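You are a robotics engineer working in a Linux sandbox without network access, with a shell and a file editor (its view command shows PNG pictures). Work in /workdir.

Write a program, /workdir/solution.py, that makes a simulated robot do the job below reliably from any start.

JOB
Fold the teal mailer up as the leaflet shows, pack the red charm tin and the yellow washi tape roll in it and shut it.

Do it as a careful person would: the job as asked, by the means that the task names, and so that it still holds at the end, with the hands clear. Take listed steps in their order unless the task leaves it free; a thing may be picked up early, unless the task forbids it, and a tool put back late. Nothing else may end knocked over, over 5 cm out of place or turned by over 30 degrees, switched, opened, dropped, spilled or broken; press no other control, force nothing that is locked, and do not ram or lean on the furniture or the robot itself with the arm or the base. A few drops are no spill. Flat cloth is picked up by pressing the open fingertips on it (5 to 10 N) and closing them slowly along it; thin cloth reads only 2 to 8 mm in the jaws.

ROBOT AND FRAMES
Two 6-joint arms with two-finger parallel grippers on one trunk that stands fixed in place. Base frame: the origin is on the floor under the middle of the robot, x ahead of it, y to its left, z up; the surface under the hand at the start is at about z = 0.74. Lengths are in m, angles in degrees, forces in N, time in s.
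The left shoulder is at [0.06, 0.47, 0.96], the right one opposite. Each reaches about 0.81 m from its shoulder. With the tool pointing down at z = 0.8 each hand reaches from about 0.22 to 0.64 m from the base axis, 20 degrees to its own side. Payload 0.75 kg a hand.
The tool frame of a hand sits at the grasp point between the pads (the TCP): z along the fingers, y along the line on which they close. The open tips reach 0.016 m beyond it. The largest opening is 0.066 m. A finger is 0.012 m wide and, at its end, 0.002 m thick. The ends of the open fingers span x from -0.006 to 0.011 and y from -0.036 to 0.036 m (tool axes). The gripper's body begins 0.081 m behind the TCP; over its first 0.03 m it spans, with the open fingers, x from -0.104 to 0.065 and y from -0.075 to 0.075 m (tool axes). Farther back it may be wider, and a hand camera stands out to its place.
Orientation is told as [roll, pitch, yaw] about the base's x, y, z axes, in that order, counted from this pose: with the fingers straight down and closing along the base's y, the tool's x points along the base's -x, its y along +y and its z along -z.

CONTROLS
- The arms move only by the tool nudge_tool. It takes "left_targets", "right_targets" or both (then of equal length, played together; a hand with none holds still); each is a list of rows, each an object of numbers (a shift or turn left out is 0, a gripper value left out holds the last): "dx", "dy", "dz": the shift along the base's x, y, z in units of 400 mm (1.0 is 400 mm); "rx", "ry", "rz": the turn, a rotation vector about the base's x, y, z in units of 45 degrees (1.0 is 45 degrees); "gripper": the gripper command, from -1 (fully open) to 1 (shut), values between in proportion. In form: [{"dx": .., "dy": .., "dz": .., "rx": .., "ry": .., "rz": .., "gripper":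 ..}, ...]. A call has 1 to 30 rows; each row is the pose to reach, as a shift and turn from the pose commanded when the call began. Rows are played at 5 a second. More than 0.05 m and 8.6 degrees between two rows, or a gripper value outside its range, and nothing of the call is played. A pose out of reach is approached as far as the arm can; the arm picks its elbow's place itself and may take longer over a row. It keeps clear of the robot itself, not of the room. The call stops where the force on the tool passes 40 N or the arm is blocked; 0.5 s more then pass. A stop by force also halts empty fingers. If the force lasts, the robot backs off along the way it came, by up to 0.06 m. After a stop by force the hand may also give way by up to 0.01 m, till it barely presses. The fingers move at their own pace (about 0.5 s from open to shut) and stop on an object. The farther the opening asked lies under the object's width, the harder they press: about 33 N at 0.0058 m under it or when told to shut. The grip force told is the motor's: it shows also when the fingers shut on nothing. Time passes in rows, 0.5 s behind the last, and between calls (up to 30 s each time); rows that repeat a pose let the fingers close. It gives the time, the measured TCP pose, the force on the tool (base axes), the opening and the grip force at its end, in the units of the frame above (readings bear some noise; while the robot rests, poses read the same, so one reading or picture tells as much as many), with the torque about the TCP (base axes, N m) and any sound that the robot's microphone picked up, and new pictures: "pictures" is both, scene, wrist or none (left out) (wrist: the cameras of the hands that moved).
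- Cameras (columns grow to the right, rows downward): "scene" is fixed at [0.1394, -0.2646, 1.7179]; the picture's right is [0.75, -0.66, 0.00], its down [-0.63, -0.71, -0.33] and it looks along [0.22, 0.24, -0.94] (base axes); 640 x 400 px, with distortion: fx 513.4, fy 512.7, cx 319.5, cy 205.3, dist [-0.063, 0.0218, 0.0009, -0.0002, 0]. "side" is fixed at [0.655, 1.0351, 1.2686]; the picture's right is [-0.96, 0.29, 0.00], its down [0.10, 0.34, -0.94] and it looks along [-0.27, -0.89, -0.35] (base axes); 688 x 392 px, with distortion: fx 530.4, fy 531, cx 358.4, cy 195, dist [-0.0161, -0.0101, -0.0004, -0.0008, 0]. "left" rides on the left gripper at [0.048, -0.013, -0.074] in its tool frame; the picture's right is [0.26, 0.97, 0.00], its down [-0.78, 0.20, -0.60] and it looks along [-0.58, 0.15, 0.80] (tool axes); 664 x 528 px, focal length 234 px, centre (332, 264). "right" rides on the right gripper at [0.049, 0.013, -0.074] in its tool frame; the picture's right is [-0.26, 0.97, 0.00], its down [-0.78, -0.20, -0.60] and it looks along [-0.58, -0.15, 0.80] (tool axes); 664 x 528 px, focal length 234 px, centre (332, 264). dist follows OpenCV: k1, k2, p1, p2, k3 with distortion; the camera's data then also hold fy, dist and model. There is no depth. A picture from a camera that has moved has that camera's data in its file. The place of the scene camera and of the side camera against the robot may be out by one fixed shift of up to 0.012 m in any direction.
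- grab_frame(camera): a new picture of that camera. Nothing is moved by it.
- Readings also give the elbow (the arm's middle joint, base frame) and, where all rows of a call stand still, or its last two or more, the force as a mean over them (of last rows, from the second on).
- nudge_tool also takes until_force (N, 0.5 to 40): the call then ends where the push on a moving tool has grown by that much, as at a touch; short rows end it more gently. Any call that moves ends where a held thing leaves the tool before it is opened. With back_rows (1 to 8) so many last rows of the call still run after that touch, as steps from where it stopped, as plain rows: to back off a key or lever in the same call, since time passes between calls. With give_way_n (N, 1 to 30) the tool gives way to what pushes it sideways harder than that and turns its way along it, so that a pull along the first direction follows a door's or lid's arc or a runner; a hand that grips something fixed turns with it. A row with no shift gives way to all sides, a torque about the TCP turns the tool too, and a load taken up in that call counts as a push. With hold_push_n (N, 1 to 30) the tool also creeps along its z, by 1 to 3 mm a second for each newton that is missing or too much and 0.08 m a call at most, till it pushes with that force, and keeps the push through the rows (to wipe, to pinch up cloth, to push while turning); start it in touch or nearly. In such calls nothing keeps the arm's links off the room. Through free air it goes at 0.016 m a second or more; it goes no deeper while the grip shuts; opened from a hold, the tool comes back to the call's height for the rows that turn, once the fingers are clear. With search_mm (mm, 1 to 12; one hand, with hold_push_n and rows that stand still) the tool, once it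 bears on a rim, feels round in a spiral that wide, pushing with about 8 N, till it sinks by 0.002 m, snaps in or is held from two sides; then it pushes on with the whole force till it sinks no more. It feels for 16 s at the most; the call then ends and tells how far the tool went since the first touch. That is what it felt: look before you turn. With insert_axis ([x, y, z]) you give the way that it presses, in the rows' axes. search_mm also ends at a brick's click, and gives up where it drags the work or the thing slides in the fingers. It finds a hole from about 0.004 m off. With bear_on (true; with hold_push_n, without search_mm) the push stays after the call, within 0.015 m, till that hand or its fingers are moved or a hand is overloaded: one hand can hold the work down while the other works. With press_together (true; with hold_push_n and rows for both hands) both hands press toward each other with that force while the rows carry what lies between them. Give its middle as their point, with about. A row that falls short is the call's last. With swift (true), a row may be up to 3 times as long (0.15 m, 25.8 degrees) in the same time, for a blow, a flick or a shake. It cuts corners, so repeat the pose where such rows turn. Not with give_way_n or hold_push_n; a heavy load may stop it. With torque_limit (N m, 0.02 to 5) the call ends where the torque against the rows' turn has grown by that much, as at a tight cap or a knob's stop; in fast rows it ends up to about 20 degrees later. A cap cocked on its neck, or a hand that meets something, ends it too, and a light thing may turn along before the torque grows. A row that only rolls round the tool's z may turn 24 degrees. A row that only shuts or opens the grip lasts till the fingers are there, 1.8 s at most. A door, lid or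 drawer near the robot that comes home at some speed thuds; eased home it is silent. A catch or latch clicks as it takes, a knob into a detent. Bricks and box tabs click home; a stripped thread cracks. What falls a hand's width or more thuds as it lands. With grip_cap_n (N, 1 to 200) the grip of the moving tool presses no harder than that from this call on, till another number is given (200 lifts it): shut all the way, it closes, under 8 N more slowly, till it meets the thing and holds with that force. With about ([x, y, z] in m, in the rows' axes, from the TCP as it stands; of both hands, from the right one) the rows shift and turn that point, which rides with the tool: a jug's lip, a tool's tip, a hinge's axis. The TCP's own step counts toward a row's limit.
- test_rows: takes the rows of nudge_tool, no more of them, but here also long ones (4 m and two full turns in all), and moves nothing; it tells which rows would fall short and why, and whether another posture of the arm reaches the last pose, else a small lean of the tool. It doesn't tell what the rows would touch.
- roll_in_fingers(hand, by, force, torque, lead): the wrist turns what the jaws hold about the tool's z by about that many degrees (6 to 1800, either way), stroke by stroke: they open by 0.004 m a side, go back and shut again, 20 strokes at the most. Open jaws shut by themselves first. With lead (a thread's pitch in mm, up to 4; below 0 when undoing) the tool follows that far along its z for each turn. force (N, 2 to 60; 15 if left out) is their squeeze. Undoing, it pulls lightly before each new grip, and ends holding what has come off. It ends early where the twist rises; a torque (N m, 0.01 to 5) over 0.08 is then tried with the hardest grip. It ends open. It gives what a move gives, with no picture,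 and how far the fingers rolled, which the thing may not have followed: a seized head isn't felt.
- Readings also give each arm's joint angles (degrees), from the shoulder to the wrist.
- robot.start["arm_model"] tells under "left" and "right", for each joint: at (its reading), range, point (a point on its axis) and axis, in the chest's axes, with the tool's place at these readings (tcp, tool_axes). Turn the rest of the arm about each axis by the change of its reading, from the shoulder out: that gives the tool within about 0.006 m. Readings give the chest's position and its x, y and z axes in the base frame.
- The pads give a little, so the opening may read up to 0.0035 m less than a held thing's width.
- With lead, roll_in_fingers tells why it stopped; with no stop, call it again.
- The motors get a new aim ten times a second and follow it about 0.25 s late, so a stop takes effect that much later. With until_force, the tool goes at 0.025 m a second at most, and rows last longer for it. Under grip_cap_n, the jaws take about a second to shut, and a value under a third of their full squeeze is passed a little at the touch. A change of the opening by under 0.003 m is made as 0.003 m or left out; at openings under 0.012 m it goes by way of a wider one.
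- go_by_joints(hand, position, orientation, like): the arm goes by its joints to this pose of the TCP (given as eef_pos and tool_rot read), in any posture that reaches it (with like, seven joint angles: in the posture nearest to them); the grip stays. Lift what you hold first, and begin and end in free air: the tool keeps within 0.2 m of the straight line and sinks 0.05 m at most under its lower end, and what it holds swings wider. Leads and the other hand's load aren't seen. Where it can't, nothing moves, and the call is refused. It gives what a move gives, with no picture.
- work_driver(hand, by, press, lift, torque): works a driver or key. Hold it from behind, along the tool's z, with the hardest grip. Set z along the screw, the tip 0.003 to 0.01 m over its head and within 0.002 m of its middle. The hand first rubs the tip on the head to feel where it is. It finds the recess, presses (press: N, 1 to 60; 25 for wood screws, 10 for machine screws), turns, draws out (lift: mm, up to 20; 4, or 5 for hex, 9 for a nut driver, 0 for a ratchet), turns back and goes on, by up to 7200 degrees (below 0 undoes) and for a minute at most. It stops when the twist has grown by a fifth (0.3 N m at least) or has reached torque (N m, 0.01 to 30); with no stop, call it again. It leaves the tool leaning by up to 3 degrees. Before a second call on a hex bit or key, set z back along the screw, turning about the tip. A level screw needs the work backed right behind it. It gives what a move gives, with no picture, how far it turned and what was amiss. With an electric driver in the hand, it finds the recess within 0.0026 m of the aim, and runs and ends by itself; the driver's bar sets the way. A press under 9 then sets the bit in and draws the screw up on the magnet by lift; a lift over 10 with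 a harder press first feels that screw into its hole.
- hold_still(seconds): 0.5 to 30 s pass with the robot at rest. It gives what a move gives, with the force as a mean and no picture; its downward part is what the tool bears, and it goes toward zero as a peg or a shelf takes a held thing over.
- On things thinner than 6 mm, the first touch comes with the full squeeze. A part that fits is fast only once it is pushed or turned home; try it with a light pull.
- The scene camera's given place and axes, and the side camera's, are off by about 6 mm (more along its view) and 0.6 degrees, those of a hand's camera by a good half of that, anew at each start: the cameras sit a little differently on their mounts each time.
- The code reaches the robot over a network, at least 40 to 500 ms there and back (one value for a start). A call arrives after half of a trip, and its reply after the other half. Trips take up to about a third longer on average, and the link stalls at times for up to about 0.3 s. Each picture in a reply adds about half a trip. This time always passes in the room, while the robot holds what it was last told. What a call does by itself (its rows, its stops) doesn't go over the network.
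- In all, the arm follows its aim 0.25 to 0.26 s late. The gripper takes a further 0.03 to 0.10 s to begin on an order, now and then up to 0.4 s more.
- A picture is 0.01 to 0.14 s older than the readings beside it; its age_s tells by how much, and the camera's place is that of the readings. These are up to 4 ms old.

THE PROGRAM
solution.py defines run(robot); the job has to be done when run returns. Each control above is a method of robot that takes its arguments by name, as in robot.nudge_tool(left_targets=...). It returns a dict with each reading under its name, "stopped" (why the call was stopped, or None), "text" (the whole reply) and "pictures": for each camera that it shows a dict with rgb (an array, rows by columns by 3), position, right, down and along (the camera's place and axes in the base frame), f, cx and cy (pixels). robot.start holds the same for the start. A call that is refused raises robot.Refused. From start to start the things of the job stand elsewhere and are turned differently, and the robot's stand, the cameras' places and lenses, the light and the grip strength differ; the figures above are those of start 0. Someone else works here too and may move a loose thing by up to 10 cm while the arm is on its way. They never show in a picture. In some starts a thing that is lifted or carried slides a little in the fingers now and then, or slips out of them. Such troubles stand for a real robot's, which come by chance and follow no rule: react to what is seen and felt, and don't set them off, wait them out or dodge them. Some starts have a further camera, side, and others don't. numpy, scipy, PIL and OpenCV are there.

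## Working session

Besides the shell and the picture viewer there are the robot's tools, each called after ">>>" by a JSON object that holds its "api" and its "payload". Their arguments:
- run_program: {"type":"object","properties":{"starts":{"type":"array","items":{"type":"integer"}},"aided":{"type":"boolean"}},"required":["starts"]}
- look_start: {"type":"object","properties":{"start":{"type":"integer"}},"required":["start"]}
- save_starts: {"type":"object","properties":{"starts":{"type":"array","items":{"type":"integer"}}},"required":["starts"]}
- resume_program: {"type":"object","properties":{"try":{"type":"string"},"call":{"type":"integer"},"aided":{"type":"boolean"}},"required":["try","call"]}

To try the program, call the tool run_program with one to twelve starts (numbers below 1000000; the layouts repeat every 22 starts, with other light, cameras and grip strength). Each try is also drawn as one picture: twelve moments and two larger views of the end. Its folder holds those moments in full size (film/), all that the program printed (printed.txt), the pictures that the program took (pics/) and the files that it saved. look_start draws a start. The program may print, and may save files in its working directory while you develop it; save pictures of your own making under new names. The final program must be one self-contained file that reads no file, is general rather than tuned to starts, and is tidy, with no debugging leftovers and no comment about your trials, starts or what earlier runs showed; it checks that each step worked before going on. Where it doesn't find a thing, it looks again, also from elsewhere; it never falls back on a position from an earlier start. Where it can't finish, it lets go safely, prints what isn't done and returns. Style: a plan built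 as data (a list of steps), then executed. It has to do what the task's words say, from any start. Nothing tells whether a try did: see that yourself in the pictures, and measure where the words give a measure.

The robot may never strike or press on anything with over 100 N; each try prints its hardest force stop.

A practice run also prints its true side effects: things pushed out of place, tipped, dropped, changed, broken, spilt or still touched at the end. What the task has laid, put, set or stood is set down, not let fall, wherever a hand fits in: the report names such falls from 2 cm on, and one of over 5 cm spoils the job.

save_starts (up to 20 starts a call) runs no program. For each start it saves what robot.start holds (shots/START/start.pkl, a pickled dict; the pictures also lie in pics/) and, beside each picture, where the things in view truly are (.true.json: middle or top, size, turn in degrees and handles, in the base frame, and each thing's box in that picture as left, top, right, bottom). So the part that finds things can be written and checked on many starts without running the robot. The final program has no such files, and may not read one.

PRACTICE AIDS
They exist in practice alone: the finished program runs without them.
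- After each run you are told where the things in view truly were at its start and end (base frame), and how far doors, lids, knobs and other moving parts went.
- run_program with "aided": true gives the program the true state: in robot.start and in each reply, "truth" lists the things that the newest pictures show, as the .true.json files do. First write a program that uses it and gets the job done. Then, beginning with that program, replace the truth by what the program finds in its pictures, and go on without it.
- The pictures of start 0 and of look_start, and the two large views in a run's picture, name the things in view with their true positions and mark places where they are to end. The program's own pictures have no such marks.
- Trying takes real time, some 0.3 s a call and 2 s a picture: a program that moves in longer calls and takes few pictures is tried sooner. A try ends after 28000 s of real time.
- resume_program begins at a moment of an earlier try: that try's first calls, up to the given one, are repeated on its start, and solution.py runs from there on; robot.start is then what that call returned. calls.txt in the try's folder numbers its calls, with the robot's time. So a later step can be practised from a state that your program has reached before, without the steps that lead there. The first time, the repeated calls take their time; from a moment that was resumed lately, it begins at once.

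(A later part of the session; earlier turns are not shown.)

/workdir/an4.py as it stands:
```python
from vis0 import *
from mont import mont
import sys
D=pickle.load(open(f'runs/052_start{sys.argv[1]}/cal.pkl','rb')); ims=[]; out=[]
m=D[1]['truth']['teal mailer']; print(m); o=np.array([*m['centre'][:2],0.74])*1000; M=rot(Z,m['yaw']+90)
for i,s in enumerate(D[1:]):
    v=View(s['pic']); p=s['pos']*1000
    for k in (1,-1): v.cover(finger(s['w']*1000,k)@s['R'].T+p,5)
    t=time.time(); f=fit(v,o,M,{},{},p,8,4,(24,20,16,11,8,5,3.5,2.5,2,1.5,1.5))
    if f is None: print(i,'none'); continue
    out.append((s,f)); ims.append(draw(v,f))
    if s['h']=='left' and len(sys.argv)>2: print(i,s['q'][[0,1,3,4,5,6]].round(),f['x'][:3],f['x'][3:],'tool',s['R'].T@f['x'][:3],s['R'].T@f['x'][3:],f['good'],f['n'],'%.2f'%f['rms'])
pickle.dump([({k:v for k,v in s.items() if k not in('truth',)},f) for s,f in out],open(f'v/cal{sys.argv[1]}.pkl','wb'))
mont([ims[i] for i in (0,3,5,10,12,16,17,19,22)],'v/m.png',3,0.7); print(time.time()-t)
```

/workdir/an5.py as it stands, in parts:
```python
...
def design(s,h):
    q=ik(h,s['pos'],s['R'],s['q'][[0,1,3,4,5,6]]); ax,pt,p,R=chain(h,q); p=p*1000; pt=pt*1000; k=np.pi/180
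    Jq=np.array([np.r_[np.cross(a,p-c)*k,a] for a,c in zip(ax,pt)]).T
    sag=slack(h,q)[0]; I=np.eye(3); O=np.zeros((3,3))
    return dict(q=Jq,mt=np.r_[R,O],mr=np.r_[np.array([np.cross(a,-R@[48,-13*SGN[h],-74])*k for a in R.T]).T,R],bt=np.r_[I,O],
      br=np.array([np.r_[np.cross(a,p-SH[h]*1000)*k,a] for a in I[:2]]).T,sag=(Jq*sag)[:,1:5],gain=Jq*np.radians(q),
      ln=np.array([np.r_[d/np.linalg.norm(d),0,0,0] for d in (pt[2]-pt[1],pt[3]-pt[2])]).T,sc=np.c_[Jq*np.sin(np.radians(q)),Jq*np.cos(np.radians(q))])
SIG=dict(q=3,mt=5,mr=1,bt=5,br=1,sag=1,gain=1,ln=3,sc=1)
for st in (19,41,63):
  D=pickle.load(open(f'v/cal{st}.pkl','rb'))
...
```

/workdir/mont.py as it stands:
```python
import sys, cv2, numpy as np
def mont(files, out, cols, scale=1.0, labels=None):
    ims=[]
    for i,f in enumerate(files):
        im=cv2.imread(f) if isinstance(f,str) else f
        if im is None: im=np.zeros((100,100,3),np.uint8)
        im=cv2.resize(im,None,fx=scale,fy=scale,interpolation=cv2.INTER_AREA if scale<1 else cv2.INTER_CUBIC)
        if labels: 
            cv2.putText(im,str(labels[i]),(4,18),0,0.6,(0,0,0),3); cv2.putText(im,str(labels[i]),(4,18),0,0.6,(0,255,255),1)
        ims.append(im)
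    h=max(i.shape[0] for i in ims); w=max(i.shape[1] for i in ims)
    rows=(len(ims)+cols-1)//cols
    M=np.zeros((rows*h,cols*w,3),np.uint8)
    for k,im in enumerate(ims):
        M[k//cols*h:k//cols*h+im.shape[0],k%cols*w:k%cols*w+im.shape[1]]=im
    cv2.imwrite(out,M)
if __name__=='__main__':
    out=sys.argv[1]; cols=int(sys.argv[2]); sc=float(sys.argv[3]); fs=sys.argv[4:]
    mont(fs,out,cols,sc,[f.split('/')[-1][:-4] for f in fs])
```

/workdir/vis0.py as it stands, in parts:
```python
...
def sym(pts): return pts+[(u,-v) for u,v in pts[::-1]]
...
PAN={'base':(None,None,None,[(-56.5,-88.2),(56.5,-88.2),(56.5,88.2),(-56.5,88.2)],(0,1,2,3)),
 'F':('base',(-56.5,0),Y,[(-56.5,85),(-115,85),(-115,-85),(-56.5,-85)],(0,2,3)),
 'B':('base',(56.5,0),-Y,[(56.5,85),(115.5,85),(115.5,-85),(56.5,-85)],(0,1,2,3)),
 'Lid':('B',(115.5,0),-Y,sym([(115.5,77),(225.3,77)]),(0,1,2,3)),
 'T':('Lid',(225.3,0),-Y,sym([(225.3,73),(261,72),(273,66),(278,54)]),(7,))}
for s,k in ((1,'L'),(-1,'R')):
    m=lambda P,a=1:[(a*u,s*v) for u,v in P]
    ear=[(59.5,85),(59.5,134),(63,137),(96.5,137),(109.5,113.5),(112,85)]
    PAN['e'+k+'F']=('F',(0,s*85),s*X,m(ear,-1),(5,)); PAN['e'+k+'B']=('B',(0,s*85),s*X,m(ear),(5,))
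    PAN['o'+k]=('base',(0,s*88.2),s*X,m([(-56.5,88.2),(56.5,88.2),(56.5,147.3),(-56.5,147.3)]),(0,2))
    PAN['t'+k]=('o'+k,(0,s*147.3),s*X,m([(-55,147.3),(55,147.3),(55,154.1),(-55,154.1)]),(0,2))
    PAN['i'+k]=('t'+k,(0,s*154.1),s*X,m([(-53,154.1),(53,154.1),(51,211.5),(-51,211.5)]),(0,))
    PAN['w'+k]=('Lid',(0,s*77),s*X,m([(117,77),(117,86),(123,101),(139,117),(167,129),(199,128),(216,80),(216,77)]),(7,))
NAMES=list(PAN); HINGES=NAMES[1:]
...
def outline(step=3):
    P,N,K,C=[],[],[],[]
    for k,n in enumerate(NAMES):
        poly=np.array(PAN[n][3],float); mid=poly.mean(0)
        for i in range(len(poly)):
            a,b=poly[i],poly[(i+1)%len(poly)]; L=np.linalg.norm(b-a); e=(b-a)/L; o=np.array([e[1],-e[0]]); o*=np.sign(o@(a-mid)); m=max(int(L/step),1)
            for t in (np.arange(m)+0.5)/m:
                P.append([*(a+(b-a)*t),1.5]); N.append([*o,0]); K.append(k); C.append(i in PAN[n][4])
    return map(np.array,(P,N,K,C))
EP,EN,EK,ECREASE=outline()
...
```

```bash
cd /workdir; python3 - <<'E'
s=open('vis0.py').read()
s=s.replace("sym([(225.3,73),(261,72),(273,66),(278,54)]),(7,))","sym([(225.3,73),(261,72.5),(271,66.8),(276,59),(277.8,52)]),(9,))")
s=s.replace("ear=[(59.5,85),(59.5,134),(63,137),(96.5,137),(109.5,113.5),(112,85)]","ear=[(59.1,85),(59.1,134),(63,137.3),(96.7,137.3),(110.2,113.6),(112.7,85)]")
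s=s.replace("m([(-56.5,88.2),(56.5,88.2),(56.5,147.3),(-56.5,147.3)])","m([(-57.2,88.2),(57.2,88.2),(57.2,147.3),(-57.2,147.3)])")
s=s.replace("m([(-55,147.3),(55,147.3),(55,154.1),(-55,154.1)])","m([(-53.2,147.3),(53.2,147.3),(53.2,154.1),(-53.2,154.1)])")
s=s.replace("(51,211.5),(-51,211.5)","(50.7,211.5),(-50.7,211.5)")
s=s.replace("m([(117,77),(117,86),(123,101),(139,117),(167,129),(199,128),(216,80),(216,77)]),(7,))","m([(117,77),(118,87),(125,99.5),(141,114.8),(167,128.6),(199,128),(217.6,77)]),(6,))")
s=s.replace("""                P.append([*(a+(b-a)*t),1.5]); N.append([*o,0]); K.append(k); C.append(i in PAN[n][4])
""","""                p=a+(b-a)*t
                if n=='F' and abs(p[1])<13 and i==1: continue
                P.append([*p,1.5]); N.append([*o,0]); K.append(k); C.append(i in PAN[n][4])
    for su in (1,-1):
        for sv in (1,-1):
            for p,o in [((u,v),(0,o)) for u in np.arange(21,40,3) for v,o in ((80.9,1),(85,-1))]+[((18.1,83),(1,0)),((40.7,83),(-1,0))]*2:
                P.append([su*p[0],sv*p[1],1.5]); N.append([su*o[0],sv*o[1],0]); K.append(0); C.append(False)
""")
open('vis0.py','w').write(s)
E
python3 an4.py 41 >/dev/null & python3 an4.py 63 > /dev/null; wait; python3 an4.py 19 >/dev/null; cat >> an5.py <<'E'
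        if len(keys)==5 and h=='left': RES.append(r); Q=[s['q'][[0,1,3,4,5,6]] for s,f in d]; SD=[f['sd'] for s,f in d]
np.set_printoptions(precision=1)
for i in range(len(Q)): print(i,Q[i].round(),RES[0][i],RES[1][i][:3],RES[2][i][:3],'sd',SD[i][:3])
E
sed -i 's/^for st in (19,41,63):/RES=[]\nfor st in (19,41,63):/' an5.py; python3 an5.py | grep -v " 7 rms"
```

```text
19 left 27 4 rms [1.12 1.23 0.65 0.24 0.25 0.25] 
19 left 27 5 rms [1.13 1.23 0.65 0.24 0.24 0.25] q [-0.02 -0.07 -0.06  0.98  1.45  1.74] mt [ 1.01  2.58 -1.39] mr [ 0.16 -0.09 -0.29] bt [ 6.04  3.02 -1.01] sag [-0.08 -0.25 -0.13 -0.52]
19 left 27 8 rms [1.17 1.21 0.62 0.2  0.22 0.21] 
19 right 27 4 rms [0.72 1.27 0.72 0.27 0.16 0.11] 
19 right 27 5 rms [0.66 1.25 0.64 0.25 0.16 0.11] q [-0.11 -1.32  0.8  -0.33 -1.04 -0.39] mt [ 1.45  0.59 -1.89] mr [ 0.01  0.04 -0.05] bt [-2.64  2.06 -3.89] sag [ 0.35  0.06 -0.47 -0.11]
19 right 27 8 rms [0.37 1.09 0.55 0.21 0.11 0.1 ] 
41 left 27 4 rms [1.12 1.37 0.75 0.26 0.22 0.23] 
41 left 27 5 rms [1.14 1.42 0.74 0.24 0.2  0.22] q [ 0.05 -0.24  0.15  1.    1.53  1.56] mt [ 0.33  4.01 -0.79] mr [ 0.09 -0.07 -0.31] bt [ 6.54  3.89 -1.77] sag [-0.04 -0.65 -0.22 -0.38]
41 left 27 8 rms [1.1  1.38 0.69 0.22 0.2  0.21] 
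41 right 27 4 rms [0.7  1.13 0.56 0.2  0.14 0.1 ] 
41 right 27 5 rms [0.63 1.08 0.47 0.2  0.14 0.09] q [-0.14 -1.15  0.66 -0.34 -1.06 -0.55] mt [ 1.51  1.71 -0.06] mr [ 0.2   0.27 -0.11] bt [-4.63  1.52 -3.36] sag [ 0.27  0.33 -0.38  0.07]
41 right 27 8 rms [0.33 0.94 0.38 0.15 0.1  0.09] 
63 left 27 4 rms [0.94 1.22 0.75 0.23 0.23 0.23] 
63 left 27 5 rms [0.96 1.24 0.75 0.22 0.22 0.23] q [ 0.06 -0.29  0.12  1.03  1.44  1.51] mt [ 2.87 -2.67 -1.53] mr [-0.09 -0.09 -0.1 ] bt [ 6.23  3.62 -1.35] sag [ 0.03 -0.47 -0.11 -0.46]
63 left 27 8 rms [1.05 1.17 0.71 0.17 0.21 0.18] 
63 right 27 4 rms [0.82 1.22 0.59 0.24 0.15 0.12] 
63 right 27 5 rms [0.73 1.17 0.5  0.24 0.15 0.11] q [-0.13 -0.81  0.45 -0.36 -1.09 -0.89] mt [-3.28 -1.26  2.37] mr [-0.07 -0.06 -0.09] bt [-4.35  1.21 -2.27] sag [ 0.14  0.65 -0.43 -0.15]
63 right 27 8 rms [0.47 1.16 0.54 0.22 0.12 0.11] 
0 [ 38.  21. 113.  15.  40.  27.] [ 0.3  0.2 -0.4 -0.3  0.3 -0.2] [-0.  -1.1 -0.2] [ 0.2  0.3 -0.4] sd [0.4 0.4 0.6]
1 [ 38.  21. 113.  15.  40.  27.] [ 0.3  0.4 -0.7 -0.3  0.3 -0.2] [-0.1 -0.9 -0.1] [ 0.2  0.2 -0.7] sd [0.4 0.4 0.6]
2 [ 38.  21. 113.  15.  40.  27.] [ 0.4  0.6 -0.6 -0.3  0.3 -0.3] [-0.1 -1.1 -0.2] [ 0.5  0.3 -0.7] sd [0.4 0.4 0.6]
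3 [ 31.  24. 123.  78.  36. -36.] [ 0.  -0.4 -0.7 -0.1  0.  -0. ] [ 0.2 -0.5 -0.6] [ 0.3 -0.3 -0.5] sd [0.2 0.3 0.4]
4 [ 38.  22. 116.  74.  35. -23.] [ 0.4  1.3  0.1 -0.2  0.2 -0. ] [ 0.6  1.3 -0.3] [0.8 1.4 0.3] sd [0.4 0.5 0.5]
5 [ 61.  31.  97. -28.  44.  80.] [ 0.  -0.3  0.   0.1  0.1 -0. ] [ 0.1  0.9 -0.5] [ 0.2  0.4 -0.2] sd [0.3 0.6 0.3]
6 [ 61.  31.  97. -28.  44.  80.] [ 0.3 -0.2 -0.1  0.1  0.1  0. ] [ 0.2  0.9 -0.4] [ 0.5 -0.  -0.4] sd [0.3 0.6 0.3]
7 [ 61.  31.  97. -28.  44.  79.] [ 0.4 -0.3 -0.1  0.2  0.1 -0. ] [ 0.   0.8 -0.2] [ 0.2 -0.4 -0.3] sd [0.3 0.6 0.3]
8 [ 47.  24. 111.  49.  23.  24.] [ 0.5 -0.2  0.4  0.   0.2 -0.1] [0.  0.6 0.4] [ 0.6 -0.4  0.4] sd [0.4 0.6 0.3]
9 [ 28.  32. 115.  97.  38. -46.] [-0.7  0.2 -0.2 -0.1  0.  -0.1] [-0.9  0.4 -0.1] [-0.9  0.4 -0.1] sd [0.4 0.4 0.6]
10 [ 46.  30. 114. 125.  17. -46.] [-2.2  0.6  1.7  0.1  0.4  0. ] [-2.   0.6  1.9] [-1.8  0.7  1.6] sd [0.5 0.6 0.7]
11 [ 41.  19. 130.  94.  27. -40.] [ 0.7 -0.2  0.2 -0.1  0.1  0.1] [ 0.5 -0.2  0.2] [ 0.5 -0.2  0.2] sd [0.3 0.4 0.5]
12 [ 41.  19. 131.  95.  27. -41.] [ 0.5  0.1  0.1 -0.   0.1  0.1] [0.6 0.2 0.2] [0.4 0.  0.4] sd [0.3 0.4 0.5]
13 [ 40.  20. 130.  95.  27. -41.] [ 0.4 -0.1  0.3 -0.   0.1  0.1] [0.3 0.  0.2] [ 0.2 -0.4  0.3] sd [0.3 0.3 0.5]
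14 [ 44.  29. 111.  73.  31.  12.] [ 0.4 -0.2  0.6 -0.   0.1  0. ] [0.4 0.1 0.6] [ 0.3 -0.2  0.7] sd [0.4 0.5 0.2]
15 [22. 54. 68. 61. 86. -9.] [-1.2  0.4 -0.5 -0.2 -0.2  0.2] [-1.2  0.5 -0.9] [-1.2  0.7 -0.6] sd [0.3 0.4 0.3]
16 [ 42.  32. 118. 146.  37. -38.] [-1.1 -1.2  0.8  0.3  0.   0.3] [-1.  -1.   0.4] [-0.8 -0.8  0.7] sd [0.5 0.6 0.4]
17 [ 48.  33.  66.  13.  69. -46.] [-3.3 -0.3 -0.6 -0.1 -0.6  0.5] [-3.8  0.3 -0.7] [-2.8  0.  -0.7] sd [1.3 1.6 0.5]
18 [ 59.  26.  97.  -6.  34. -29.] [-1.6 -1.1 -1.3 -0.3 -0.3  0.6] [-1.5 -0.5 -1.3] [-0.9 -0.5 -1.2] sd [0.8 1.3 0.6]
19 [ 67.  36.  87.  -7.  36. -17.] [-0.1 -1.2 -0.6 -0.3 -0.1  0.3] [ 0.1 -1.  -0.3] [ 0.1 -1.  -0. ] sd [0.5 0.8 1. ]
20 [  53.   34.   92.   20.   34. -131.] [ 0.6 -0.8  0.1  0.   0.4 -0.2] [ 0.7 -0.5 -0. ] [-0.7 -0.4 -0.1] sd [0.6 0.7 0.5]
21 [  60.   41.   72.  -12.   61. -114.] [ 0.7 -0.2  0.  -0.   0.3 -0.1] [ 0.8 -1.  -0.2] [ 0.7 -0.1  0.4] sd [0.4 0.6 0.3]
22 [  54.   25.   97.  -12.   52. -120.] [ 0.6  2.  -0.4 -0.4  0.2 -0.2] [ 0.9  1.9 -0.6] [ 1.   1.7 -0.5] sd [0.6 0.5 0.4]
23 [ 31.  26. 102.  90.  52.  58.] [-1.1  3.2 -0.7 -0.6 -0.4 -0.1] [-0.5  3.8 -0.7] [-1.8  3.2 -0.5] sd [2.2 1.3 1.1]
24 [ 40.  35. 122. 151.  74. -89.] [-2.8 -3.9 -1.2  0.2 -0.3  0.8] [-2.6 -4.2 -2.1] [-1.5 -3.9 -2.4] sd [1.8 1.9 2.4]
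25 [50. 28. 79.  0. 72. 50.] [-0.1  1.9 -0.6 -0.3 -0.1 -0.1] [-0.6  2.3 -0.3] [-0.1  2.4 -0.9] sd [0.7 1.  0.4]
26 [57. 35. 80. 10. 53. 52.] [ 0.7 -0.7  0.8  0.3  0.1 -0.1] [ 0.5 -1.2  1.1] [ 0.6 -1.2  0.7] sd [0.3 0.6 0.3]
```

```bash
cd /workdir
cat > an8.py <<'E'
exec(open('an5.py').read().split('SIG=')[0])
def solve(D,keys,SIG,use=None):
    n=sum(design(D[0][0],'left')[k].shape[1] for k in keys); sig=np.concatenate([np.full(design(D[0][0],'left')[k].shape[1],SIG[k]) for k in keys]); sig=np.r_[sig,sig,20,20,1e-2,5]
    Js=[];Ws=[];Ts=[]
    for i,(s,f) in enumerate(D):
        h=s['h']; J=np.zeros((6,2*n+4)); d=design(s,h); J[:,(h=='right')*n:][:,:n]=np.hstack([d[k] for k in keys]); J[:3,-4:-1]=-np.eye(3); J[:,-1]=-np.r_[np.cross(Z,s['pos']*1000-[351,36,0])*np.pi/180,Z]
        T=J.copy(); T[:,(h=='right')*n+6:][:,:6]=0; Ts.append(T)
        Js.append(J); Ws.append(np.linalg.inv(np.linalg.inv(f['H'])+np.diag([.5,.5,.5,.15,.15,.15])**2)*(use is None or i%27 in use))
    x=np.linalg.solve(sum(J.T@w@J for J,w in zip(Js,Ws))+np.diag(sig**-2.),sum(J.T@w@f['x'] for J,w,(s,f) in zip(Js,Ws,D)))
    r=np.array([f['x']-J@x for J,(s,f) in zip(Js,D)]); return x,r,np.array([T@x for T in Ts]),n
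for st in (19,41,63):
    D=pickle.load(open(f'v/cal{st}.pkl','rb')); SIG=dict(q=1.5,mt=3,mr=0.4,bt=3,br=1,sag=0.5,ln=2)
    for keys in (('q','mt','mr'),('q','mt','mr','bt'),('q','mt','mr','bt','br','ln','sag')):
        x,r,tip,n=solve(D,keys,SIG); print(st,len(keys),'rms',np.sqrt((r**2).mean(0)),'box',x[-4:]); 
        if st==19: print('   L',x[:n],'\n   R',x[n:2*n])
        if len(keys)==4: ref=tip
    for use in ((25,),(3,5,22),(3,5,17,22),(4,5,15,17,22),(0,5,9,15,17,22)):
        x,r,tip,n=solve(D,('q','mt','mr','bt'),SIG,use); e=tip-ref; print('  use',use,'tip rms',np.sqrt((e**2).mean(0)),'max',np.abs(e).max(0)[:3])
E
python3 an8.py
```

```text
19 3 rms [0.98 1.28 0.74 0.29 0.21 0.19] box [-0.91  1.11  0.    0.6 ]
   L [-0.72 -0.14 -0.09  0.96  1.42  1.78  0.89  2.95 -1.1   0.21 -0.03 -0.17] 
   R [ 0.36 -0.39  0.45 -0.35 -1.08 -0.52  1.46  0.28 -0.98 -0.12  0.03 -0.04]
19 4 rms [0.93 1.24 0.68 0.25 0.2  0.2 ] box [-1.99  0.57  0.    0.55]
   L [-0.54 -0.32 -0.04  0.98  1.44  1.89  1.04  2.72 -1.24  0.16 -0.06 -0.18  0.28  0.72 -1.6 ] 
   R [ 0.44 -0.7   0.61 -0.32 -1.02 -0.42  1.58  0.53 -1.57 -0.05 -0.   -0.03 -0.23 -0.74 -2.67]
19 7 rms [0.91 1.19 0.59 0.22 0.19 0.18] box [-1.73 -0.92  0.    0.44]
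   L [-0.59  0.39 -0.44  0.86  1.4   1.72  1.21  2.31 -0.94  0.05 -0.16 -0.16  0.24  0.45  0.02 -0.41  0.13 -0.47  0.   -0.13  0.21 -0.1  -0.13] 
   R [ 0.31  0.13  0.27 -0.32 -1.04 -0.47  1.52  0.51 -2.75  0.   -0.01 -0.03 -0.21 -0.43 -1.79  0.48 -0.36 -2.91 -1.26  0.04 -0.03 -0.13  0.13]
  use (25,) tip rms [1.77 3.9  1.47 0.52 0.71 0.6 ] max [4.   8.99 2.4 ]
  use (3, 5, 22) tip rms [0.25 0.49 0.74 0.07 0.06 0.07] max [0.75 0.93 1.36]
  use (3, 5, 17, 22) tip rms [0.35 0.52 0.76 0.14 0.09 0.06] max [0.79 1.18 1.58]
  use (4, 5, 15, 17, 22) tip rms [0.4  0.98 0.96 0.1  0.1  0.08] max [0.75 2.02 1.29]
  use (0, 5, 9, 15, 17, 22) tip rms [0.5  0.6  0.74 0.06 0.12 0.05] max [0.74 1.33 1.  ]
41 3 rms [1.02 1.31 0.74 0.3  0.19 0.16] box [-0.1   1.72  0.    0.73]
41 4 rms [0.92 1.26 0.65 0.23 0.18 0.17] box [-1.45  1.37  0.    0.7 ]
41 7 rms [0.86 1.22 0.57 0.2  0.17 0.16] box [-1.72 -0.19  0.    0.6 ]
  use (25,) tip rms [1.89 5.25 0.88 0.56 0.77 0.61] max [ 4.02 11.08  2.83]
  use (3, 5, 22) tip rms [0.21 0.73 1.03 0.05 0.07 0.09] max [0.58 1.33 1.43]
  use (3, 5, 17, 22) tip rms [0.33 0.79 1.09 0.12 0.05 0.05] max [0.77 1.35 1.55]
  use (4, 5, 15, 17, 22) tip rms [0.43 1.16 1.14 0.09 0.09 0.06] max [0.74 2.24 1.35]
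  use (0, 5, 9, 15, 17, 22) tip rms [0.47 0.56 0.68 0.05 0.09 0.03] max [0.73 1.22 1.03]
63 3 rms [0.95 1.24 0.72 0.28 0.19 0.17] box [-0.23  1.36  0.    0.67]
63 4 rms [0.87 1.22 0.68 0.23 0.19 0.18] box [-1.31  1.09  0.    0.63]
63 7 rms [0.85 1.19 0.64 0.2  0.18 0.16] box [-1.31 -0.91  0.    0.49]
  use (25,) tip rms [3.77 2.21 1.84 0.51 0.74 0.5 ] max [5.92 4.03 3.67]
  use (3, 5, 22) tip rms [0.34 0.64 0.61 0.08 0.07 0.06] max [0.83 1.08 1.57]
  use (3, 5, 17, 22) tip rms [0.19 0.64 0.68 0.13 0.05 0.08] max [0.43 1.01 1.26]
  use (4, 5, 15, 17, 22) tip rms [0.31 1.1  0.91 0.09 0.08 0.06] max [0.61 2.23 1.34]
  use (0, 5, 9, 15, 17, 22) tip rms [0.35 0.56 0.5  0.06 0.1  0.04] max [0.63 1.17 0.69]
```

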